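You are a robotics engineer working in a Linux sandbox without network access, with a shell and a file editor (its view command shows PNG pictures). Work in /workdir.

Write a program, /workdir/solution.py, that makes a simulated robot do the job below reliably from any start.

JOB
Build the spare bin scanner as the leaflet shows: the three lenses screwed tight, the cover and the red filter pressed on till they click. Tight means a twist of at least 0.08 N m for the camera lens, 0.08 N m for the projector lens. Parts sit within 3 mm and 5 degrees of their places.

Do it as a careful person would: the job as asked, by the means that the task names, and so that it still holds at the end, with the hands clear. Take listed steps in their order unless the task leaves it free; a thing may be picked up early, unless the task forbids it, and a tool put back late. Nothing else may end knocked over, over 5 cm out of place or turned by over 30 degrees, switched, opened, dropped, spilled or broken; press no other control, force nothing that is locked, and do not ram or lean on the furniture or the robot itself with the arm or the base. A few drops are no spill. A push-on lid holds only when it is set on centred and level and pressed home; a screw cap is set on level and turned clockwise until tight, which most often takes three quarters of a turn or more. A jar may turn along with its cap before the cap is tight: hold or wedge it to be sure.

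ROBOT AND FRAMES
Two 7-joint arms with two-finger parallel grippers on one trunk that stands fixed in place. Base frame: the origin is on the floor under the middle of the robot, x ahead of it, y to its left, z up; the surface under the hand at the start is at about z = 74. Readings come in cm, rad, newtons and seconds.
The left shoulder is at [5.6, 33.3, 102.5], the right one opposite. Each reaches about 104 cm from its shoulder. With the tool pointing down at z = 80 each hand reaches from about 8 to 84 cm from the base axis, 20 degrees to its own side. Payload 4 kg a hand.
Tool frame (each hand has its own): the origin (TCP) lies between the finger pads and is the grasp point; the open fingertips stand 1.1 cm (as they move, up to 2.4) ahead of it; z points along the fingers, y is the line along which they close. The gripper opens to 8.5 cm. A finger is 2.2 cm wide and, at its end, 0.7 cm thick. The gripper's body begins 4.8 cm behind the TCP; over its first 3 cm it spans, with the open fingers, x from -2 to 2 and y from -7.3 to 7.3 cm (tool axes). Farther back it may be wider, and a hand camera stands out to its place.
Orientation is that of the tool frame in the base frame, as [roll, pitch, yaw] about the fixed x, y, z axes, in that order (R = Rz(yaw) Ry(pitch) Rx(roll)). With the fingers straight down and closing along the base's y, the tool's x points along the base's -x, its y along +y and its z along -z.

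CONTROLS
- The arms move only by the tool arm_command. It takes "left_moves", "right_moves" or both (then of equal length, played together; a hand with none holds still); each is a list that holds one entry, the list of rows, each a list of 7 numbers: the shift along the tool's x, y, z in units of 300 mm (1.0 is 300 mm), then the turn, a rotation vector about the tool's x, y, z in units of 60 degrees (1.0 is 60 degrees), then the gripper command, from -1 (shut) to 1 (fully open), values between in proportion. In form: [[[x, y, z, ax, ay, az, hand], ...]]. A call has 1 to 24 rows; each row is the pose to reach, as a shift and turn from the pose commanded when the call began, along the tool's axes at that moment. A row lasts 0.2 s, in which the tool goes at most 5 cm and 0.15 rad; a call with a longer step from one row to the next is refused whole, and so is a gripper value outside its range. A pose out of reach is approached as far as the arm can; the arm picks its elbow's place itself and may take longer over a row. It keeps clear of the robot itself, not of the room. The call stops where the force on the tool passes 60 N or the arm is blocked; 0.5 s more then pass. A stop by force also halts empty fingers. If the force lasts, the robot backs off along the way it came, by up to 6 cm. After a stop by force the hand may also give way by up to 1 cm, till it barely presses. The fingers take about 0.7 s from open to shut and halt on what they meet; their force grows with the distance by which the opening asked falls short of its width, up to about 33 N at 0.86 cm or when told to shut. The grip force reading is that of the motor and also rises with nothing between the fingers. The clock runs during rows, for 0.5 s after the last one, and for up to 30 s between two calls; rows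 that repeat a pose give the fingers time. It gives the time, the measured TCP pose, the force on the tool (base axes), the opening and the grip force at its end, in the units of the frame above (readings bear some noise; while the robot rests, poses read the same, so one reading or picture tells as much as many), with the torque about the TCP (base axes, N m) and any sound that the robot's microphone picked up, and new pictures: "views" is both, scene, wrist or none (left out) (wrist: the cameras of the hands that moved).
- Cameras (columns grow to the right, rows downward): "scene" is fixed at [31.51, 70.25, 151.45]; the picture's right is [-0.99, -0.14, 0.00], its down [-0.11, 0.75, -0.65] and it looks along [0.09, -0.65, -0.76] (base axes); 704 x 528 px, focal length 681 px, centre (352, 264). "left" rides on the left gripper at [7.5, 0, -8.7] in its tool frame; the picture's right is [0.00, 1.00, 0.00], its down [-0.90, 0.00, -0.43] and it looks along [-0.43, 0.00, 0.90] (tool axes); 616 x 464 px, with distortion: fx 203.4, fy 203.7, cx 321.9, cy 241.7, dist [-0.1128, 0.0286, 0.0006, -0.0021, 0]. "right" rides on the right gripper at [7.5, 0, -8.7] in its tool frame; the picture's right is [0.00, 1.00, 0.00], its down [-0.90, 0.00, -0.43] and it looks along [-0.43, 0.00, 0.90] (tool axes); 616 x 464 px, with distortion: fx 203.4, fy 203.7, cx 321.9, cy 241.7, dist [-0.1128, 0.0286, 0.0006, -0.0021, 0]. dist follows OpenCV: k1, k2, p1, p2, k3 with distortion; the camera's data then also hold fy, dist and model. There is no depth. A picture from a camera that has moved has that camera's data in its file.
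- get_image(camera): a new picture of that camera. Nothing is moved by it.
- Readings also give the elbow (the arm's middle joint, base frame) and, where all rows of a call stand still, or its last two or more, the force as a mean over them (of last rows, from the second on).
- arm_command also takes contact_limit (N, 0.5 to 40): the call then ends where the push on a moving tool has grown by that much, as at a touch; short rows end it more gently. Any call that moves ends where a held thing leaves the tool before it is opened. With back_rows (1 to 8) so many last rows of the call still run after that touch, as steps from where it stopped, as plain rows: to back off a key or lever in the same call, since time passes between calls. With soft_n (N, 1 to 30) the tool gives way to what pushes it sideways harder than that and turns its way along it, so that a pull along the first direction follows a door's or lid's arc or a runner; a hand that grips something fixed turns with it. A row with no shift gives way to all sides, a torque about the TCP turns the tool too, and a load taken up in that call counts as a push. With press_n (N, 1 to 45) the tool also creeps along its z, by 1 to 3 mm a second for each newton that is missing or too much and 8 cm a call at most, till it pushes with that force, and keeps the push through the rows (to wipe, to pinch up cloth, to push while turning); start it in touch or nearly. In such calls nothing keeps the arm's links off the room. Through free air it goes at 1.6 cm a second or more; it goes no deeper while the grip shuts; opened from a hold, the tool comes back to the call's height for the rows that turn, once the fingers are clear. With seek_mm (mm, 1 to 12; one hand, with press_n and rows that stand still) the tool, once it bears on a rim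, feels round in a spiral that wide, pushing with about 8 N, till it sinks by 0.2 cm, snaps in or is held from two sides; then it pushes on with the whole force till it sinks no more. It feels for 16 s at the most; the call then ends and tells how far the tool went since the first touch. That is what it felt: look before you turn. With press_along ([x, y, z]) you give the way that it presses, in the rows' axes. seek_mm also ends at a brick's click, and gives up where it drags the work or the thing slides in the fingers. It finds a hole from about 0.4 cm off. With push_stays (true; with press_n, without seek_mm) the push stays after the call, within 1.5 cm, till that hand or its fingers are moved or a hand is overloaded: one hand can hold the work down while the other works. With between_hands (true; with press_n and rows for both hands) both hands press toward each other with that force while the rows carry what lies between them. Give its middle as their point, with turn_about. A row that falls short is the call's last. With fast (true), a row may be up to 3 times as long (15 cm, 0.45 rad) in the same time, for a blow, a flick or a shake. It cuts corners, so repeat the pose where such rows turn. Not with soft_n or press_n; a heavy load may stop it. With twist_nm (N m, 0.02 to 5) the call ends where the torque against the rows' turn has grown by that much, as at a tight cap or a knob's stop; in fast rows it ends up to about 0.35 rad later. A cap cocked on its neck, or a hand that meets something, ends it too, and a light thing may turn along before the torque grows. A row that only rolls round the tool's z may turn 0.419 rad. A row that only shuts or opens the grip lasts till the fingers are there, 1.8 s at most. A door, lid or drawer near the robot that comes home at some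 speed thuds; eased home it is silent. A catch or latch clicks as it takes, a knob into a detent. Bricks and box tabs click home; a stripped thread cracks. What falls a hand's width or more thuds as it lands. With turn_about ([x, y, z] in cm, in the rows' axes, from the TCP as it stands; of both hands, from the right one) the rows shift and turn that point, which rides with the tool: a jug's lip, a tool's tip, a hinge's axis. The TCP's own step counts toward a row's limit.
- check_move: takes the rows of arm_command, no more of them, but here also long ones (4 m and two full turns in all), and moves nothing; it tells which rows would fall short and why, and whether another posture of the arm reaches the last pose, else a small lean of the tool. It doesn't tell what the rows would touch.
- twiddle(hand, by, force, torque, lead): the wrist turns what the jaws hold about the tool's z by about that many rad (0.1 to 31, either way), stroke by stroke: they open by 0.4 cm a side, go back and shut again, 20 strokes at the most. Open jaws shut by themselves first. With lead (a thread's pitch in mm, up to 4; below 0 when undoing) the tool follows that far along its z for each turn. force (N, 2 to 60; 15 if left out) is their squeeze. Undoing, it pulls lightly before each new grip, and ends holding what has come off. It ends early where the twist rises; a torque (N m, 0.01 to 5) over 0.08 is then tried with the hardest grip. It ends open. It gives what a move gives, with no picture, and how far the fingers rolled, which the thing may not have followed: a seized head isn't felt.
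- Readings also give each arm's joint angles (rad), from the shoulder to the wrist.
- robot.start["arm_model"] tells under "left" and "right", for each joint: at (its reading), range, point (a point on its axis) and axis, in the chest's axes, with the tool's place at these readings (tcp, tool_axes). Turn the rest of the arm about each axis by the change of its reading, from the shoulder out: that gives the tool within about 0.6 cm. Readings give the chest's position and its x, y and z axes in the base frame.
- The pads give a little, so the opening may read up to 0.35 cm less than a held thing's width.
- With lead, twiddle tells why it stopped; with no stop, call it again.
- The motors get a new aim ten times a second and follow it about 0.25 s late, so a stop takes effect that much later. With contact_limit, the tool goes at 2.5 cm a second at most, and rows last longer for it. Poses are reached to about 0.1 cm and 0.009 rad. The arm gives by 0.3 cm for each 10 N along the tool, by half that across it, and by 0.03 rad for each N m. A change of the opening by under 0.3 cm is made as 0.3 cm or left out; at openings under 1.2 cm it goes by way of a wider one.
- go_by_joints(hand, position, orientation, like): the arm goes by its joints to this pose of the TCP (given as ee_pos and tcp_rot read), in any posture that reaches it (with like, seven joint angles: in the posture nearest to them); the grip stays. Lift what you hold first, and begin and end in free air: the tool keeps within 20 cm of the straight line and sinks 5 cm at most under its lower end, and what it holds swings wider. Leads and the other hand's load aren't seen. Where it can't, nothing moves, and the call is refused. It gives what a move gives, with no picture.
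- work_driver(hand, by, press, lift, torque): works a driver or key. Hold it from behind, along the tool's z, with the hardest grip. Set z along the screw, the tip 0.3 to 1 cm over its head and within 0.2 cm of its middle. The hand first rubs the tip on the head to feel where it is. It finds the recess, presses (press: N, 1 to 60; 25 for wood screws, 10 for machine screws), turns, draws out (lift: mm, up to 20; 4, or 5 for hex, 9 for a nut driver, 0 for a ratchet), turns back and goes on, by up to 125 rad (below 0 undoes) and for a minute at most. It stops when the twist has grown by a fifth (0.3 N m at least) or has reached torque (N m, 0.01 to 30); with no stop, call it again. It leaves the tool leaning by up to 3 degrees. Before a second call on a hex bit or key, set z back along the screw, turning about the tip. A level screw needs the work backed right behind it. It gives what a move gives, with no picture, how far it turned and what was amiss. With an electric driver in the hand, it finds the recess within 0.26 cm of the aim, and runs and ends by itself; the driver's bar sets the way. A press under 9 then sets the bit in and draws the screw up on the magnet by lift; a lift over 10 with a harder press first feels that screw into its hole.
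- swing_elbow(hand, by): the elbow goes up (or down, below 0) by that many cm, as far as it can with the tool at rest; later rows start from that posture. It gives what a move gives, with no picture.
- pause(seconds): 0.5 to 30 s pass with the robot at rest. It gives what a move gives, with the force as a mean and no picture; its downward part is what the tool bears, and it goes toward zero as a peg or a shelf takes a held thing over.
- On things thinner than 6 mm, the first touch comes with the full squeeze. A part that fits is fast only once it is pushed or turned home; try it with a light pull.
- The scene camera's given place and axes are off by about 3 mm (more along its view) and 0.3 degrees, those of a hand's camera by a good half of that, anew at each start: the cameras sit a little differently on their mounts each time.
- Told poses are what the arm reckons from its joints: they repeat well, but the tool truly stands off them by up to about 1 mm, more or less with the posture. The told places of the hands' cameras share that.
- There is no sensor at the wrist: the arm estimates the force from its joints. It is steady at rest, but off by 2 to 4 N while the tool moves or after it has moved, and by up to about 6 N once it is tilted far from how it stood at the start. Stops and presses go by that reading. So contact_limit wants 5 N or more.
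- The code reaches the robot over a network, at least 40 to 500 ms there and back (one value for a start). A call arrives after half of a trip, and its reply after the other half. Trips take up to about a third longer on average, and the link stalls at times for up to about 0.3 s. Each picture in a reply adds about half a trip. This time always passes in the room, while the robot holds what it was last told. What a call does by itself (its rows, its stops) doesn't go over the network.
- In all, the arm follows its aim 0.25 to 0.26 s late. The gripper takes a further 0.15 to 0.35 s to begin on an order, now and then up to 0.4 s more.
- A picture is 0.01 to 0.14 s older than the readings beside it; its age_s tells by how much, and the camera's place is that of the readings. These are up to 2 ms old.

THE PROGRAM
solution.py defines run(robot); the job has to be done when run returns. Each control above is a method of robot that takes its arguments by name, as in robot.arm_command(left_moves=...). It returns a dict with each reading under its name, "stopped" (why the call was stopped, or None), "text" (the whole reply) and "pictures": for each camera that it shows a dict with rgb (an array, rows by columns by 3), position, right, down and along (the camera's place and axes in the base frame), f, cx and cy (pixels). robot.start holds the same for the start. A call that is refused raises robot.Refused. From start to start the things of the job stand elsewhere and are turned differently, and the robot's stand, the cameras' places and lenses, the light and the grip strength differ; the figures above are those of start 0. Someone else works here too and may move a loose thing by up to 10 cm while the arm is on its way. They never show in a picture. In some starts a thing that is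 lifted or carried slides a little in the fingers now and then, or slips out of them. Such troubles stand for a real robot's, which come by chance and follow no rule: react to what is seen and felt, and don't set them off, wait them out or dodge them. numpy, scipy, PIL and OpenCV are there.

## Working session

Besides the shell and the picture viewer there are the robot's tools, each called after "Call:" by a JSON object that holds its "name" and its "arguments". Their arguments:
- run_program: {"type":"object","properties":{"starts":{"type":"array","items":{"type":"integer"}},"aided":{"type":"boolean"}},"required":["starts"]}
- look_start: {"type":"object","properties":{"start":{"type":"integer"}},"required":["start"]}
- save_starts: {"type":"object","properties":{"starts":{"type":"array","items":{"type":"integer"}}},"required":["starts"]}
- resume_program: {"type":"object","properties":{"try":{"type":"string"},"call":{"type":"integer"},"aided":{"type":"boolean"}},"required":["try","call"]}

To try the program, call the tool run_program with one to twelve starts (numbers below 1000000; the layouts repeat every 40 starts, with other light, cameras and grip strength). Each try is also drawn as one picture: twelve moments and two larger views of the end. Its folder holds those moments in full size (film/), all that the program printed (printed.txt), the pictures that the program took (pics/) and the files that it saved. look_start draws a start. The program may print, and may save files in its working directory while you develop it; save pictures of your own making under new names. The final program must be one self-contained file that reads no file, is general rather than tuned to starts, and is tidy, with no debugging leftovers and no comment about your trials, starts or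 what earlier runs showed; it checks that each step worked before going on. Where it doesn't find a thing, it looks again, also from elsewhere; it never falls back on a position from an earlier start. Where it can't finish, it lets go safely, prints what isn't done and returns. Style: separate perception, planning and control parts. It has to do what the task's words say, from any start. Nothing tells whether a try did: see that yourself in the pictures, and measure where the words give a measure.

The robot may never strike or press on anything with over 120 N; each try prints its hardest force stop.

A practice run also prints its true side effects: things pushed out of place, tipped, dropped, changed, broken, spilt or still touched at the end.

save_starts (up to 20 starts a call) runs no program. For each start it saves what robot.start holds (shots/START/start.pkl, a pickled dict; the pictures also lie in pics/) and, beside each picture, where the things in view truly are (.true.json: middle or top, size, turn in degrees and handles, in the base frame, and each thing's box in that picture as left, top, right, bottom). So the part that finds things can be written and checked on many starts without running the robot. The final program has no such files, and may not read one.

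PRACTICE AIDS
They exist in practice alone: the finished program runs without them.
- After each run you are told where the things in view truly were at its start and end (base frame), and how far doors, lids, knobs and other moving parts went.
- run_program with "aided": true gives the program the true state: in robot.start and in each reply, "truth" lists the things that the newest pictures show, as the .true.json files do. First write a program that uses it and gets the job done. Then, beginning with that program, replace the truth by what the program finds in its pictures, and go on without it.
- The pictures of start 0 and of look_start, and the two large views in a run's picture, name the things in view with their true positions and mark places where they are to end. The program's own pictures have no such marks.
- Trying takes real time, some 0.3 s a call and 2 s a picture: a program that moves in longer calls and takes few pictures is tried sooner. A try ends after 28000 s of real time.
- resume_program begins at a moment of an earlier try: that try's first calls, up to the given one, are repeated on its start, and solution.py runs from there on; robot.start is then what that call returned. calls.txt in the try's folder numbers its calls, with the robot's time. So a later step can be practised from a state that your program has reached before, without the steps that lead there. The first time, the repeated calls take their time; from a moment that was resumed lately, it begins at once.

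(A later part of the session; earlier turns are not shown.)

```bash
cd /workdir && ls && wc -l src/*
```

```text
pics
runs
shots
solution.py
src
src_010
src_011
src_013
start0
tmp
tools
   118 src/10_geometry.py
   298 src/20_shapes.py
   275 src/30_views.py
   132 src/40_search.py
   253 src/45_parts.py
   136 src/48_world.py
   170 src/50_reach.py
   299 src/55_grasps.py
   179 src/60_control.py
   408 src/70_job.py
  2268 total
```

```bash
cd /workdir && cat src/70_job*
```

```text
# ======================================================================
# The job
# ======================================================================

@dataclass(frozen=True)
class Step:
    """A part, and the place of its foot in the chassis."""
    shape: Shape
    along: float
    height: float
    rim: float                                  # the foot is felt to meet the rim of its seat this far above that place
    entered: float                              # and has found its way in when it is less than this far above it


STEPS = (                                       # in the leaflet's order; the marks tell the cards' slots
    Step(GREEN_CARD, None, 1.0, 1.15, 0.7),
    Step(BLUE_CARD, None, 1.0, 1.15, 0.7),
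    Step(CAMERA_MODULE, -11.0, 1.0, 1.15, 0.7),
    Step(CAMERA_MODULE, 11.0, 1.0, 1.15, 0.7),
    Step(PROJECTOR_MODULE, -2.5, 1.0, 1.15, 0.7),
    Step(HEAT_SINK, 2.93, 1.0, 1.15, 0.7),
    Step(COVER, 0.0, 1.6, 0.5, 0.34),
    Step(CAMERA_LENS, -11.0, 4.25, 0.4, 0.7),
    Step(CAMERA_LENS, 11.0, 4.25, 0.4, 0.7),
    Step(PROJECTOR_LENS, -2.5, 4.25, 0.4, 0.7),
    Step(FILTER, -2.5, 7.55, 0.5, 0.34),
)
TIGHT = 0.16                                    # N m: twice what is asked
CLEAR = 80.5                                    # a held part is above all loose things at this height
ATTEMPTS = 24                                   # looks, moves and setbacks allowed for one step

# Where a part is tried beside its seat: along the fingers' width, in which its hold is less sure, and across it.
NUDGES = 0.17 * np.array([(0, 0), (1, 0), (-1, 0), (0, 0), (0, 1), (0, -1), (2, 0), (-2, 0), (0, 0),
                          (1, 1), (-1, -1), (1, -1), (-1, 1), (3, 0), (-3, 0), (4, 0), (-4, 0)])


class Job:
    def __init__(self, robot):
        readings = dict(robot.start)
        self.hands = {side: Hand(robot, side, readings) for side in ('left', 'right')}
        self.planner = Planner({side: hand.arm for side, hand in self.hands.items()})
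        self.world = World([step.shape for step in STEPS], [Thing(SHOULDER, pose(hand.arm.shoulder)) for hand in self.hands.values()])
        self.first_views = [hand.view(robot.start) for hand in self.hands.values()]
        self.surveys, self.done = 0, []

    # ---- the hands take turns

    def use(self, side):
        """The hand on this side, once the other one is out of the way."""
        if self.planner.busy not in (None, side):
            self.park(self.hands[self.planner.busy])
        self.planner.busy = side
        return self.hands[side]

    def park(self, hand):
        sign = hand.arm.sign
        hand.travel(tool_down((36, 48 * sign, 98), sign * np.pi / 2), self.world.things())

    def look_from(self, hand, tools):
        views = []
        for tool in tools:
            try:
                views.append(hand.travel(tool, self.world.things(), look=True))
            except Setback as setback:
                if isinstance(setback, Lost):
                    raise
                print(f'One view is left out: {setback}.')
        return views

    def look_round(self, point, count=3, height=12.0):
        """Views of a point from several sides, by the hand that is at work if it can get there."""
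        busy = self.hands[self.planner.busy]
        near = point[1] * busy.arm.sign > -12 or busy.load
        hand = busy if near else self.use('left' if point[1] > 0 else 'right')
        if not hand.load:
            hand.opening = FULL_OPENING
        opening, aside = (hand.width, 6.0) if hand.load else (FULL_OPENING, 10.0)
        tools = viewpoints(hand.arm, point, opening, self.world.things(), hand.load, height, aside)
        return self.look_from(hand, spread_out(hand.arm, hand.aim, tools, count))

    # ---- finding things

    def get_ready(self):
        """Brings both arms to an easy posture, finds the kit board and learns about the cameras."""
        for hand in sorted(self.hands.values(), key=lambda hand: -hand.tool[1, 3] * hand.arm.sign):
            hand.unwind(tool_down((42, 32 * hand.arm.sign, 100), hand.arm.sign * np.pi / 2))
        views = self.first_views
        for x, y, z in ((42, 30, 100), (34, 26, 106), (50, 24, 108)):
            for hand in self.hands.values():
                views += self.look_from(hand, [tool_down((x, y * hand.arm.sign, z), hand.arm.sign * np.pi / 2)])
            if self.world.find_board(views):
                break
        else:
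            raise Setback('the kit board was not found')
        self.park(self.hands['right'])
        views = {side: self.overview(self.use(side)) for side in self.hands}
        wide = views['left'] + views['right']
        for side, hand in self.hands.items():
            hand.camera.grey = board_grey(views[side])
        self.world.find_board(wide)
        self.world.find_surroundings(wide)
        if not self.world.find_scanner(wide):
            self.survey()
        for side in ('right', 'left'):
            self.calibrate(self.use(side), views[side])
        self.world.find_board(wide)
        self.world.search(wide, self.world.board.middle, (25, 42))

    def overview(self, hand):
        """Views of the hand's half of the table, each time from other places."""
        sign, (x, y, _) = hand.arm.sign, self.world.board.middle
        dx, dy, dz = ((0, 0, 0), (3, 6, -2), (-3, -4, -3))[self.surveys % 3]
        places = np.array([(x + i + dx, y + (j + dy) * sign, 95 + dz) for i, j in ((-9, 34), (10, 34), (10, 12), (-9, 12))])
        hand.opening = FULL_OPENING
        return self.look_from(hand, within_reach(hand.arm, tool_down(places, sign * np.pi / 2)))

    def calibrate(self, hand, wide):
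        for _ in range(2):
            scanner = self.world.scanner
            tools = viewpoints(hand.arm, scanner.middle + (0, 4 * hand.arm.sign, 0), FULL_OPENING, self.world.things(), height=11)
            close = self.look_from(hand, spread_out(hand.arm, hand.aim, tools, 3))
            if close and (self.world.check_scanner(close[-1]) or self.world.find_scanner(close[-2:])):
                scanner = self.world.scanner
                showing = [view for view in wide + close if judge(CHASSIS, scanner.pose[None], [view])[1][0] > 0.3]
                if sum(view in showing for view in close) > 1:
                    scanner.pose = calibrate(CHASSIS, scanner.pose, showing)
                    self.world.read_marks(close)
                    return
            self.survey()
        raise Setback('the chassis was not seen well enough')

    def survey(self):
        """Looks over the whole table again."""
        self.surveys += 1
        sides = sorted(self.hands, key=lambda side: side != self.planner.busy)
        views = [view for side in sides for view in self.overview(self.use(side))]
        self.world.find_board(views)
        if not self.world.find_scanner(views) and self.world.scanner is None:
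            raise Setback('the chassis was not found')
        self.world.search(views, self.world.board.middle, (28, 50))

    def search_near(self, part, seat):
        """Looks for the missing parts round the place where one was last known; it may have fallen into its seat."""
        place = np.r_[part.middle[:2], BOARD_TOP + 1]
        hints = [Thing(part.shape, seat)] if length((seat[:3, 3] - place)[:2]) < 5 + part.shape.size.max() / 2 else []
        if part.shape is COVER:
            hints.append(Thing(COVER, flat_pose(*place[:2], BOARD_TOP, yaw_of(part.pose))))
        views = self.look_round(place, height=14)
        if views:
            self.world.search(views, place, (15, 15), hints)

    def find_scanner_again(self):
        before = self.world.scanner.pose
        self.world.find_scanner(self.look_round(self.world.scanner.middle, height=17))
        if distance(before, self.world.scanner.pose) > 0.4:
            raise Setback('the scanner has moved')

    def choose_part(self, shape, seat):
        """A loose part of this shape: one that lies on the scanner, else an upright one near the seat."""
        for _ in range(4):
            parts = [part for part in self.world.loose if part.shape is shape]
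            if parts:
                return min(parts, key=lambda part: length(part.middle - seat[:3, 3]) + 50 * tilt_of(part.pose)
                           - 200 * (self.world.scanner.clearance(part.middle) < 2.5))
            self.survey()
        raise Stuck(f'no {shape.name} was found')

    def study(self, part):
        if not self.world.study(part, self.look_round(part.middle, height=10)):
            raise Lost('is not where it seemed to be', part)

    # ---- moving parts

    def take(self, move):
        """Grips a part; false if a close look showed that the grasp needs to be planned anew."""
        hand, part, grasp = self.use(move.grasp.side), move.part, move.grasp
        planned, hand.opening = grasp.tool(part.pose), grasp.opening
        with self.planner.trying(hand.side, planned):
            view = hand.travel(backed(planned, HOVER), self.world.things(), look=True)
        if not self.world.check_part(part, [view]):
            self.world.loose.remove(part)
            raise Lost('is no longer where it was', part)
        tool = grasp.tool(part.pose)
        if room(tool[None], grasp.opening, self.world.things(but=part))[0] < -0.1 or length(turn_between(tool, planned)) > 0.2:
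            return False
        self.world.loose.remove(part)
        with self.planner.trying(hand.side, tool):
            if not hand.creep(shifted(tool, -grasp.sink * UP), 0.4 + grasp.sink, backed(tool, HOVER - 1.5)):
                raise Lost('could not be reached', part)
            hand.grip(part.shape, shifted(grasp.hold, (inverse(hand.tool) @ tool)[:3, 3] * (1, 0, 1)), grasp.width)
        return True

    def set_down(self, hand, target):
        """Leaves the held part on a free spot."""
        shape, tool = hand.load.shape, target @ inverse(hand.load.pose)
        with self.planner.trying(hand.side, tool):
            hand.travel(shifted(tool, 4.0 * UP), self.world.things())
            hand.creep(shifted(tool, -0.5 * UP), 0.75, limit=6.0, pace=0.3)
            if hand.held[2, 3] > target[2, 3] + 1.3:
                raise Lost('met something on its way down', Thing(shape, target))
        self.world.loose.append(Thing(shape, target, resting=False))
        hand.let_go()
        hand.back_off(HOVER)

    def put_away(self, hand):
        """Sets the held part down wherever there is room."""
        hand.lift_clear(CLEAR)
        move = self.planner.set_aside(Thing(hand.load.shape, hand.held), [self.grasp_of(hand)], self.world.things())
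        if move is None:
            raise Stuck(f'there is no place to put the {hand.load.shape.name} down')
        self.set_down(hand, move.target)

    @staticmethod
    def grasp_of(hand):
        return Grasp(hand.load.pose, hand.width, True, side=hand.side)

    # ---- fitting parts

    def line_up(self, hand, step, seat):
        """Holds the part over its seat (scanner frame) and looks at the scanner from there; false if it is not seen well."""
        over = self.world.scanner.pose @ seat
        over[2, 3] = max(over[2, 3] + step.rim + 1.8, self.world.scanner_top() + 1.3)
        if step.shape is COVER:                 # it would hide the chassis
            over = shifted(over, over[:3, 1] * np.copysign(7.0, (inverse(over) @ hand.held)[1, 3]))
        view = hand.travel(over @ inverse(hand.load.pose), self.world.things(), look=True)
        return self.world.check_scanner(view, hand.load)

    def lower(self, hand, step, target):
        """Lowers the held part toward a pose till it touches; gives how far above that pose it is."""
        hand.settle(shifted(target, UP * (step.rim + 0.9)) @ inverse(hand.load.pose), step.shape.size.max() / 2)
        hand.creep(shifted(hand.aim, UP * (target[2, 3] - 0.5 - (hand.aim @ hand.load.pose)[2, 3])), step.entered + 0.5,
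                   limit=6.0, pace=0.15)
        return hand.held[2, 3] - target[2, 3]

    def insert(self, hand, step, seat):
        """Lowers the held part into its seat, at need a little to each side; false if it does not go in."""
        if not self.line_up(hand, step, seat):
            self.find_scanner_again()
            self.line_up(hand, step, seat)
        for nudge in NUDGES @ unit(hand.aim[:3, :2].T * (1, 1, 0)):
            height = self.lower(hand, step, shifted(self.world.scanner.pose @ seat, nudge))
            if height < step.entered:
                return True
            if height > step.rim + 0.1:         # it has slid down in the fingers
                hand.load.pose = inverse(hand.tool) @ shifted(hand.held, UP * (step.rim - height))
        return False

    def fit(self, hand, step, target):
        """Takes the held part to its seat and leaves it there."""
        seat = inverse(self.world.scanner.pose) @ target
        if not self.insert(hand, step, seat):
            hand.lift_clear(self.world.scanner_top() + 1.3)
            self.find_scanner_again()
            self.put_away(hand)
            raise Setback(f'the {step.shape.name} did not go into its seat')
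        self.secure(hand, step, self.world.scanner.pose @ seat)

    def secure(self, hand, step, target):
        """Makes sure of the part that the hand holds in its seat."""
        work = self.screw_tight if step.shape in LENSES else self.press_home if step.shape in (COVER, FILTER) else self.leave
        part = Thing(step.shape, target, placed=True)
        self.world.loose.append(part)
        sure = work(hand, part)
        self.world.loose.remove(part)
        if not sure:
            raise Lost('is not home in its seat', part)
        self.world.note_fitted(part)
        self.done.append(step)
        self.get_clear(hand)

    def leave(self, hand, part):
        """Lets go of a part that only stands in its seat; true if it is then seen there."""
        hand.let_go()
        view = hand.back_off(6.5, look=True)
        if part.shape not in CARDS and self.world.plainly_seated(part, view):
            return True
        return self.world.best_seen_seated(part, self.look_round(part.middle, height=10))

    def press_home(self, hand, part):
        """Presses a part on till it clicks: by the grip, or else with the fingertips on its top."""
        hand.load = None
        for force in (24, 29):
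            if not hand.clicked:
                hand.press(force)
        hand.let_go()
        opening, along = (2.7, 0.0) if part.shape is FILTER else (0.0, 0.8)
        over = tool_down(apply(part.pose, (along, 0, part.shape.size[2] + fingertip(opening) + 1.2)), yaw_of(hand.aim @ DOWN))
        for force in (32, 44):
            if not hand.clicked:
                hand.settle(over, 0.0)
                hand.set_fingers(opening)
                hand.press(force)
        return hand.clicked

    def screw_tight(self, hand, lens):
        """Turns a lens that stands in its socket till two strokes in a row have met the twist."""
        centred = tool_down(apply(lens.pose, UP * (1.5 + fingertip(hand.width))), yaw_of(hand.aim @ DOWN))
        if length((hand.tool - centred)[:2, 3]) > 0.12 or lean_of(hand.tool) > 1.5 * DEG:
            hand.let_go()
            hand.move(centred)
        stops = 0
        for by in [np.pi / 2] + [STROKE] * 15:  # after a quarter turn the next grip centres the lens
            stops = stops + 1 if hand.turn_screw(by, TIGHT) else 0
            if stops == 2:
                return True
            hand.move(centred)
        return False

    # ---- the steps

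    def seats(self, step):
        along = self.world.slots[step.shape] if step.along is None else step.along
        count = step.shape.symmetry or 12
        return self.world.scanner.pose @ pose((along, 0, step.height), np.outer(np.arange(count) * 2 * np.pi / count, UP))

    def advance(self, step):
        """Takes one look or makes one move toward a step's end."""
        hand, seats = self.hands[self.planner.busy], self.seats(step)
        if hand.load:
            part = Thing(hand.load.shape, hand.held)
            move = part.shape is step.shape and self.planner.to_seat(part, [self.grasp_of(hand)], seats, self.world.things())
            return self.fit(hand, step, move.target) if move else self.put_away(hand)
        part = self.choose_part(step.shape, seats[0])
        if not well_known(part):
            return self.study(part)
        movable = [other for other in self.world.loose if other is not part and other.shape not in CARDS]
        move = self.planner.next_move(part, seats, self.world.things(but=part), movable)
        if move is None:
            self.world.loose.remove(part)
            raise Lost('cannot be gripped as it seems to lie', part)
        if not well_known(move.part):
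            return self.study(move.part)
        if not self.take(move):
            return None
        hand = self.hands[move.grasp.side]
        if move.part.placed and move.final:
            return self.secure(hand, step, move.part.pose)
        hand.lift(3.0)
        return self.fit(hand, step, move.target) if move.final else self.set_down(hand, move.target)

    def get_clear(self, hand):
        if hand.load:
            hand.lift_clear(CLEAR)
            return
        if hand.opening == 0 and hand.gap > 0.1:
            hand.let_go()
        if hand.tool[2, 3] < 86:
            hand.back_off(5.0)

    def recover(self, step, setback):
        """Gets the hand clear after a setback, and looks for what was lost."""
        hand = self.hands[self.planner.busy]
        self.get_clear(hand)
        if hand.is_wound_up():
            hand.lift(max(97 - hand.tool[2, 3], 0))
            hand.unwind(hand.aim)
        if isinstance(setback, Lost):
            self.search_near(setback.part, self.seats(step)[0] if setback.part.shape is step.shape else setback.part.pose)

    def do(self, step):
        setback = None
        for _ in range(ATTEMPTS):
            try:
                if setback:
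                    self.recover(step, setback)
                setback = None
                if step not in self.done:
                    self.advance(step)
                if step in self.done:
                    return
            except Setback as trouble:
                print(f'Setback: {trouble}.')
                setback = trouble
        raise Stuck(f'the {step.shape.name} could not be fitted')

    def finish(self):
        """Puts down what is still held and takes the hands clear."""
        for hand in self.hands.values():
            for action in (self.put_away, self.lower_and_let_go) if hand.load else ():
                with contextlib.suppress(Setback, Stuck):
                    if hand.load:
                        action(hand)
            with contextlib.suppress(Setback):
                if hand.side == self.planner.busy:
                    hand.back_off()
                    self.park(hand)

    def lower_and_let_go(self, hand):
        spots = free_spots(self.world.things(), hand.held[:3, 3], CAMERA_MODULE)
        if len(spots):
            hand.travel(shifted(hand.aim, spots[0, :3] + 6 * UP - hand.held[:3, 3]), self.world.things())
        hand.press(6)
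        hand.let_go()


def run(robot):
    job = Job(robot)
    try:
        job.get_ready()
        for step in STEPS:
            job.do(step)
            print(f'Fitted: {step.shape.name}.')
    except (Setback, Stuck) as trouble:
        print(f'Stopped: {trouble}.')
    finally:
        job.finish()
        left = [step.shape.name for step in STEPS if step not in job.done]
        print('Not done: ' + ', '.join(left) + '.' if left else 'The scanner is built.')
```

```bash
cd /workdir && cat src/10_geometry.py src/20_shapes.py
```

```text
"""Builds the spare bin scanner as its leaflet shows.

Parts of this file: geometry, shapes, perception, planning, control, the job.
Lengths are in cm, angles in rad; a pose is a 4 x 4 matrix in the base frame.
"""
import contextlib
import copy
import itertools
from collections import Counter
from dataclasses import dataclass, field, replace
from functools import cached_property, lru_cache

import cv2
import numpy as np
from scipy.spatial.transform import Rotation

cv2.setNumThreads(1)

# ======================================================================
# Geometry
# ======================================================================

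UP = np.array([0.0, 0.0, 1.0])
DEG = np.pi / 180


def pose(at=(0, 0, 0), turn=(0, 0, 0)):
    """Pose from a place and a rotation vector; both may be stacks."""
    at, turn = np.broadcast_arrays(np.asarray(at, float), np.asarray(turn, float))
    out = np.zeros(at.shape[:-1] + (4, 4))
    out[..., :3, :3] = Rotation.from_rotvec(turn.reshape(-1, 3).copy()).as_matrix().reshape(at.shape + (3,))
    out[..., :3, 3] = at
    out[..., 3, 3] = 1
    return out


def flat_pose(x, y, z, yaw):
    return pose((x, y, z), (0, 0, yaw))


def inverse(T):
    return np.linalg.inv(T)


def apply(T, points):
    return np.asarray(points, float) @ np.swapaxes(T[..., :3, :3], -1, -2) + (
        T[..., None, :3, 3] if T.ndim > 2 else T[:3, 3])


def shifted(T, by):
    out = T.copy()
    out[..., :3, 3] += by
    return out


def turned(T, turn, about=None):
    """T turned by a rotation vector (base axes) about a point, by default its own origin."""
    about = T[..., :3, 3] if about is None else np.asarray(about, float)
    return pose(about, turn) @ pose(-about) @ T


def rotation_vector(R):
    return Rotation.from_matrix(R).as_rotvec()


def turn_between(A, B):
    """Rotation vector (base axes) that takes the axes of A to those of B."""
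    return rotation_vector(B[..., :3, :3] @ np.swapaxes(A[..., :3, :3], -1, -2))


def yaw_of(T):
    return np.arctan2(T[..., 1, 0], T[..., 0, 0])


def tilt_of(T):
    return np.arccos(np.clip(T[..., 2, 2], -1, 1))


def length(v):
    return np.sqrt(np.sum(np.square(v), axis=-1))


def unit(v):
    return v / (length(v)[..., None] + 1e-9)


def distance(A, B):
    return length(A[..., :3, 3] - B[..., :3, 3])


def wrap(angle, period=2 * np.pi):
    return (angle + period / 2) % period - period / 2


def ramp(x, zero, one):
    return np.clip((x - zero) / (one - zero), 0, 1)


def turn_onto(a, b):
    """Shortest rotation vector that takes the direction a to b."""
    axis = np.cross(a, b)
    if length(axis) < 1e-6:
        axis = np.cross(a, (0.3, 0.5, 0.8))
    return unit(axis) * np.arccos(np.clip(a @ b, -1, 1))


def lattice(lo, hi, step):
    """Points that fill a box, its faces included."""
    ticks = [np.linspace(a, b, int(np.ceil((b - a) / step - 1e-6)) + 1) for a, b in zip(lo, hi)]
    return np.stack(np.meshgrid(*ticks, indexing='ij'), -1).reshape(-1, len(ticks))


def box_clearance(points, lo, hi):
    """Distance of points from a box; below zero inside it."""
    out = np.maximum(np.asarray(lo) - points, points - np.asarray(hi))
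    return length(np.maximum(out, 0)) + np.minimum(out.max(-1), 0)


# ======================================================================
# Shapes: what the things look like, each in its own frame (z up from its foot)
# ======================================================================

class Shape:
    """Solids (boxes, upright drums) with the edges and coloured patches that a camera sees."""

    def __init__(self, name, step, symmetry=1, colour=None):
        self.name, self.step, self.colour = name, step, colour
        self.symmetry = symmetry                # like places round its z; 0 for a round thing
        self.boxes, self.drums = [], []
        self.edges = np.zeros((0, 8))           # point, direction, length, weight
        self.flanks = np.zeros((0, 3))          # radius, height, length: outlines of the drums
        self.patches = np.zeros((0, 7))         # point, normal, +1 if it has the thing's colour or -1
        self.textures = np.zeros((0, 7))        # point, normal, +1 if the surface is plain there or -1 if ribbed

    def line(self, a, b, weight=1.0):
        a, b = np.array(a, float), np.array(b, float)
        n = max(1, round(length(b - a) / self.step))
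        rows = [[*(a + (b - a) * (i + 0.5) / n), *unit(b - a), length(b - a) / n, weight] for i in range(n)]
        self.edges = np.vstack([self.edges, rows])
        return self

    def rectangle(self, x, y, half_x, half_y, z, weight=1.0):
        corners = [(x + i * half_x, y + j * half_y, z) for i, j in ((-1, -1), (1, -1), (1, 1), (-1, 1))]
        for a, b in zip(corners, corners[1:] + corners[:1]):
            self.line(a, b, weight)
        return self

    def circle(self, radius, z, x=0.0, weight=1.0):
        n = 4 * max(3, round(np.pi * radius / self.step / 2))
        rows = [[x + radius * np.cos(a), radius * np.sin(a), z, -np.sin(a), np.cos(a), 0, 2 * np.pi * radius / n, weight]
                for a in 2 * np.pi * (np.arange(n) + 0.5) / n]
        self.edges = np.vstack([self.edges, rows])
        return self

    def solid(self, lo, hi):
        self.boxes.append((np.array(lo, float), np.array(hi, float)))
        return self

    def block(self, half_x, half_y, z0, z1, foot=1.0):
        self.solid((-half_x, -half_y, z0), (half_x, half_y, z1)).rectangle(0, 0, half_x, half_y, z1)
        if foot:
            self.rectangle(0, 0, half_x, half_y, z0, foot)
            for x, y in itertools.product((-half_x, half_x), (-half_y, half_y)):
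                self.line((x, y, z0), (x, y, z1))
        return self

    def drum(self, radius, z0, z1, foot=1.0):
        self.drums.append((radius, z0, z1))
        n = max(1, round((z1 - z0) / self.step * 1.5))
        self.flanks = np.vstack([self.flanks, [[radius, z0 + (z1 - z0) * (i + 0.5) / n, (z1 - z0) / n] for i in range(n)]])
        return self.circle(radius, z1).circle(radius, z0, weight=foot)

    def _samples(self, points, sign):
        points = np.array(list(points), float)
        steps = 0.02 * np.eye(3)
        normals = unit(self.clearance(points[:, None] + steps) - self.clearance(points[:, None] - steps))
        return np.c_[points, normals, np.full(len(points), sign)]

    def paint(self, points, sign=1):
        self.patches = np.vstack([self.patches, self._samples(points, sign)])
        return self

    def plain(self, points, sign=1):
        self.textures = np.vstack([self.textures, self._samples(points, sign)])
        return self

    def hulls(self):
        """The corners of each solid."""
        round_ = [[(r * np.cos(a), r * np.sin(a), z) for a in np.arange(16) * np.pi / 8 for z in (z0, z1)]
                  for r, z0, z1 in self.drums]
        return [np.array(list(itertools.product(*zip(lo, hi)))) for lo, hi in self.boxes] + [np.array(h) for h in round_]

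    @cached_property
    def corners(self):
        return np.vstack(self.hulls())

    @cached_property
    def size(self):
        return np.ptp(self.corners, axis=0)

    @cached_property
    def middle(self):
        return self.corners.min(0) + self.size / 2

    @cached_property
    def skin(self):
        """Points spread over the surface."""
        blocks = [lattice(lo, hi, 0.7) for lo, hi in self.boxes]
        rings = [(r * np.cos(a), r * np.sin(a), z) for r, z0, z1 in self.drums
                 for a in np.arange(16) * np.pi / 8 for z in lattice([z0], [z1], 0.7)[:, 0]]
        points = np.vstack(blocks + [np.reshape(rings, (-1, 3))])
        return points[self.clearance(points) > -0.01]

    def clearance(self, points):
        """Distance of points (own frame) from the solids."""
        each = [box_clearance(points, lo, hi) for lo, hi in self.boxes]
        if self.drums:
            section = np.stack([length(points[..., :2]), points[..., 2]], -1)
            each += [box_clearance(section, (-r, z0), (r, z1)) for r, z0, z1 in self.drums]
        return np.min(each, axis=0)

    def hides(self, points, eye, skin=0.04):
        """Which points (own frame) the solids hide from an eye."""
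        ray = eye - points
        ray = np.where(np.abs(ray) < 1e-6, 1e-6, ray)
        hidden = np.zeros(ray.shape[:-1], bool)
        for lo, hi in self.boxes:
            a, b = (lo + skin - points) / ray, (hi - skin - points) / ray
            near, far = np.minimum(a, b), np.maximum(a, b)
            enter = np.maximum(np.maximum(near[..., 0], near[..., 1]), near[..., 2])
            leave = np.minimum(np.minimum(far[..., 0], far[..., 1]), far[..., 2])
            hidden |= leave > np.maximum(enter, 0)
        x, y, z = points[..., 0], points[..., 1], points[..., 2]
        run = ray[..., 0] ** 2 + ray[..., 1] ** 2
        closest = -(x * ray[..., 0] + y * ray[..., 1]) / run
        for radius, z0, z1 in self.drums:
            reach = np.sqrt(np.maximum(closest ** 2 - (x * x + y * y - (radius - skin) ** 2) / run, 0))
            a, b = (z0 + skin - z) / ray[..., 2], (z1 - skin - z) / ray[..., 2]
            enter = np.maximum(closest - reach, np.minimum(a, b))
            hidden |= np.minimum(closest + reach, np.maximum(a, b)) > np.maximum(enter, 0)
        return hidden

    def outline(self, eyes):
        """Edge points, directions, lengths and weights as seen from each of a stack of eyes."""
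        rows = np.broadcast_to(self.edges, (len(eyes),) + self.edges.shape)
        if self.drums:
            radius, z, size = np.tile(self.flanks, (2, 1)).T
            side = np.repeat((1, -1), len(self.flanks))
            away = length(eyes[:, :2])[:, None]
            angle = np.arctan2(eyes[:, 1], eyes[:, 0])[:, None] + side * np.arccos(np.minimum(radius / (away + 1e-6), 1))
            flanks = np.broadcast_arrays(radius * np.cos(angle), radius * np.sin(angle), z, 0, 0, 1, size, away > radius)
            rows = np.concatenate([rows, np.stack(flanks, -1)], axis=1)
        rows = rows.astype(np.float32)
        return rows[..., :3], rows[..., 3:6], rows[..., 6], rows[..., 7] * ~self.hides(rows[..., :3], eyes[:, None])


@dataclass(eq=False)
class Thing:
    shape: Shape
    pose: np.ndarray
    share: float = 1.0                          # how much of its shape the pictures bore out
    resting: bool = True                        # it is known to stand or lie flat
    views: tuple = ()                           # the close pictures in which it was studied
    placed: bool = False                        # it was felt to be in its seat, but is not fast yet

    @property
    def middle(self):
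        return apply(self.pose, self.shape.middle)

    def clearance(self, points):
        return self.shape.clearance(apply(inverse(self.pose), points))


def stands_in_slot(part):
    return part.shape in CARDS and part.resting and tilt_of(part.pose) < 10 * DEG


def face_points(half_x, half_y, z0, z1, inset=0.4):
    """A few points on each face of a block."""
    xs, ys, zs = (-half_x + inset, half_x - inset), (-half_y + inset, half_y - inset), (z0 + inset, z1 - inset)
    return [p for axes in (((-half_x, half_x), ys, zs), (xs, (-half_y, half_y), zs), (xs, ys, (z0, z1)))
            for p in itertools.product(*axes)]


def ring_points(radius, *heights):
    return [(radius * np.cos(a), radius * np.sin(a), z) for a in np.arange(10) * np.pi / 5 for z in heights]


def module_shape(name, half_x, half_y, ring, symmetry, colour):
    shape = Shape(name, 0.7, symmetry, colour).block(half_x, half_y, 0, 3.0).drum(ring, 3.0, 3.7, foot=0.5)
    shape.plain(p for inset in (0.7, 1.2) for p in face_points(half_x, half_y, 0, 3.0, inset) if p[2] < 3)
    shape.plain(ring_points(0.4, 0)[::3])
    return shape.circle(ring - 0.24, 3.7).circle(0.38, 3.05).paint(face_points(half_x, half_y, 0, 3.0, 0.35))


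def heat_sink_shape():
    """Nine fins on a plain base."""
    shape = Shape('heat sink', 0.7, 2, 'orange').solid((-1.2, -2.0, 0), (1.2, 2.0, 2.8)).rectangle(0, 0, 1.2, 2.0, 0)
    slots = (np.arange(8) - 3.5) * 0.475
    for y, weight in [(-2.0, 1.0), (2.0, 1.0)] + [(y + side, 0.15) for y in slots for side in (-0.135, 0.135)]:
        shape.line((-1.2, y, 2.8), (1.2, y, 2.8), weight)
        for x in (-1.2, 1.2):
            shape.line((x, y, 0.8 * (weight < 1)), (x, y, 2.8), weight)
    for x, y in itertools.product((-1.2, 1.2), slots):
        shape.line((x, y - 0.135, 0.8), (x, y + 0.135, 0.8), 2.0).line((x, y + 0.14, 2.8), (x, y + 0.34, 2.8), 1.0)
    ys = np.linspace(-1.5, 1.5, 7)
    shape.plain([(x, y, z) for y in ys for x, z in ((-1.2, 0.4), (1.2, 0.4), (-0.6, 0), (0.6, 0))])
    shape.plain([(x, y, z) for y in (-2.0, 2.0) for x in (-0.6, 0.6) for z in (0.7, 2.1)])
    shape.plain([(x, y, z) for y in ys for x, z in ((-1.2, 1.2), (1.2, 1.2), (-1.2, 2.4), (1.2, 2.4), (-0.8, 2.8), (0.8, 2.8))], -1)
    return shape.paint(face_points(1.2, 2.0, 0, 2.8))


def card_shape(colour):
    """A card with its contacts along the foot and its chips above them, alike on both faces."""
    shape = Shape(colour + ' card', 0.5, 2, colour).block(0.1, 2.0, 0, 3.0).solid((-0.2, -0.7, 1.6), (0.2, 0.7, 2.8))
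    for side in (-1, 1):
        chip = [(0.2 * side, y, z) for y, z in ((-0.7, 1.6), (0.7, 1.6), (0.7, 2.8), (-0.7, 2.8))]
        for a, b in zip(chip, chip[1:] + chip[:1]):
            shape.line(a, b, 0.7)
        shape.line((0.1 * side, -1.8, 0.62), (0.1 * side, 1.8, 0.62), 0.7)
        shape.paint([(0.1 * side, y, z) for y in (-1.55, -1.1, 1.1, 1.55) for z in (0.85, 2.6)])
        shape.paint([(0.2 * side, y, 2.2) for y in (-0.3, 0.3)] + [(0.1 * side, y, 0.35) for y in (-1.2, 1.2)], -1)
    return shape.paint([(0, y, 3.0) for y in (-1.2, 1.2)])


SLOTS = (-7.2, 6.74)                            # the cards' slots along the chassis
POCKETS = [(-11, 1.55, 1.55), (11, 1.55, 1.55), (-2.5, 2.3, 1.9), (2.93, 1.3, 2.1)] + [(x, 0.2, 2.1) for x in SLOTS]


def chassis_shape():
    shape = Shape('chassis', 0.8).block(15.0, 4.0, 0, 0.6, foot=0)
    shape.solid((-13.8, -2.8, 0), (13.8, 2.8, 1.6)).solid((-13.5, -2.5, 0), (13.5, 2.5, 2.2))
    for x, half_x, half_y in POCKETS:
        shape.rectangle(x, 0, half_x, half_y, 2.2)
    for x in SLOTS:
        shape.rectangle(x, -3.4, 0.8, 0.4, 0.62)
    return shape


def cover_shape():
    shape = Shape('cover', 0.7, colour='dark').block(13.8, 2.8, 0, 3.0, foot=0.3)
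    shape.paint(lattice((-13, -2.1, 3.0), (13, 2.1, 3.0), 4.2))
    return shape.circle(1.3, 3.0, -11).circle(1.3, 3.0, 11).circle(1.45, 3.0, -2.5)


def scanner_shape():
    """The chassis with its cover on."""
    shape = Shape('scanner', 0.7).block(15.0, 4.0, 0, 0.6, foot=0).solid((-13.8, -2.8, 0), (13.8, 2.8, 4.6))
    for x in SLOTS:
        shape.rectangle(x, -3.4, 0.8, 0.4, 0.62)
    return shape.rectangle(0, 0, 13.8, 2.8, 4.6).circle(1.3, 4.6, -11).circle(1.3, 4.6, 11).circle(1.45, 4.6, -2.5)


def board_shape():
    """The kit board with its card rack and its strip for the lenses."""
    shape = Shape('kit board', 1.5).block(31.0, 16.5, 0, 1.0, foot=0)
    shape.solid((-28.2, -7.0, 0), (-26.2, 9.0, 2.1)).rectangle(-27.2, 1.0, 1.0, 8.0, 2.1)
    return shape.solid((19.3, -5.7, 0), (22.7, 13.3, 1.4)).rectangle(21.0, 3.8, 1.7, 9.5, 1.4, 0.5)


def basket_shape():
    shape = Shape('basket', 1.2, 2).solid((-12.5, -16.0, 0), (12.5, 16.0, 7.0)).solid((-11.5, -13.0, 0), (11.5, 13.0, 9.5))
    for side in (-1, 1):
        shape.line((12.3 * side, -14, 7.0), (12.3 * side, 14, 7.0)).line((-10.5, 15.7 * side, 7.0), (10.5, 15.7 * side, 7.0))
    return shape


CAMERA_MODULE = module_shape('camera module', 1.45, 1.45, 1.2, 4, 'orange').paint(ring_points(1.08, 3.7), -1)
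PROJECTOR_MODULE = module_shape('projector module', 2.2, 1.8, 1.32, 2, 'pale')
HEAT_SINK = heat_sink_shape()
GREEN_CARD, BLUE_CARD = card_shape('green'), card_shape('blue')
CAMERA_LENS = (Shape('camera lens', 0.6, 0, 'black').drum(0.8, 0, 0.45, foot=0.6).drum(1.47, 0.45, 3.3)
               .circle(1.05, 3.3, weight=0.7).circle(1.49, 1.2, weight=0.7).circle(1.49, 1.4, weight=0.7)
               .paint(ring_points(1.47, 0.85, 2.0, 2.9)).paint(ring_points(0.8, 0.15), -1))
PROJECTOR_LENS = (Shape('projector lens', 0.6, 0, 'silver').drum(0.9, 0, 0.45, foot=0.6).drum(1.68, 0.45, 3.3)
                  .drum(1.4, 3.3, 3.9, foot=0.5).circle(0.98, 3.9)
                  .paint(ring_points(1.68, 1.0, 2.8) + ring_points(1.2, 3.9)))
FILTER = (Shape('filter', 0.6, 0, 'red').drum(1.73, 0, 1.3).circle(1.3, 1.3)
          .paint(ring_points(1.73, 0.6) + ring_points(1.55, 0, 1.3)))
CHASSIS, COVER, SCANNER = chassis_shape(), cover_shape(), scanner_shape()
BOARD, BASKET = board_shape(), basket_shape()
LEAFLET = Shape('leaflet', 2.0).solid((-21.5, 0, 0), (21.5, 10.0, 30.0))
LEAFLET_LEAN = pose(turn=(-27 * DEG, 0, 0))             # about its foot edge
SHOULDER = Shape('shoulder', 2.0, 0).drum(9.0, -34.0, 8.0)
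CARDS, LENSES = (GREEN_CARD, BLUE_CARD), (CAMERA_LENS, PROJECTOR_LENS)

TABLE_TOP, BOARD_TOP = 74.0, 75.0


# The gripper, in its tool frame.

FULL_OPENING = 8.5


def fingertip(opening):
    """How far the fingertips stand ahead of the TCP."""
    swing = 0.656 - (FULL_OPENING - opening) / 11.42
    return 1.1 + 5.3 * (np.sqrt(1 - swing ** 2) - 0.755)


def finger_boxes(opening):
    half, tip = opening / 2, fingertip(opening)
    one = [((-1.1, half, tip - 3.8), (1.1, half + 0.75, tip)),
           ((-1.35, half + 0.7, tip - 3.8), (1.35, half + 1.45, tip - 1.7)),
           ((-1.95, half + 0.2, tip - 5.8), (1.95, half + 2.2, tip - 3.7)),
           ((-1.95, half + 1.0, tip - 6.5), (1.95, half + 3.1, tip - 4.6)),
           ((-1.95, 0.6, -9.0), (1.95, max(half + 3.1, 6.2), tip - 6.4))]
    return one + [((lo[0], -hi[1], lo[2]), (hi[0], -lo[1], hi[2])) for lo, hi in one]


HAND_BOXES = [((-3.2, -4.3, -14.0), (3.2, 4.3, -6.2)),          # body
              ((-4.7, -4.7, -34.0), (4.7, 4.7, -12.5)),         # wrist
              ((3.0, -2.5, -13.5), (10.5, 2.5, -7.6)),          # camera
              ((4.0, -5.0, -22.0), (9.0, 5.0, -13.5))]          # housing behind it
```

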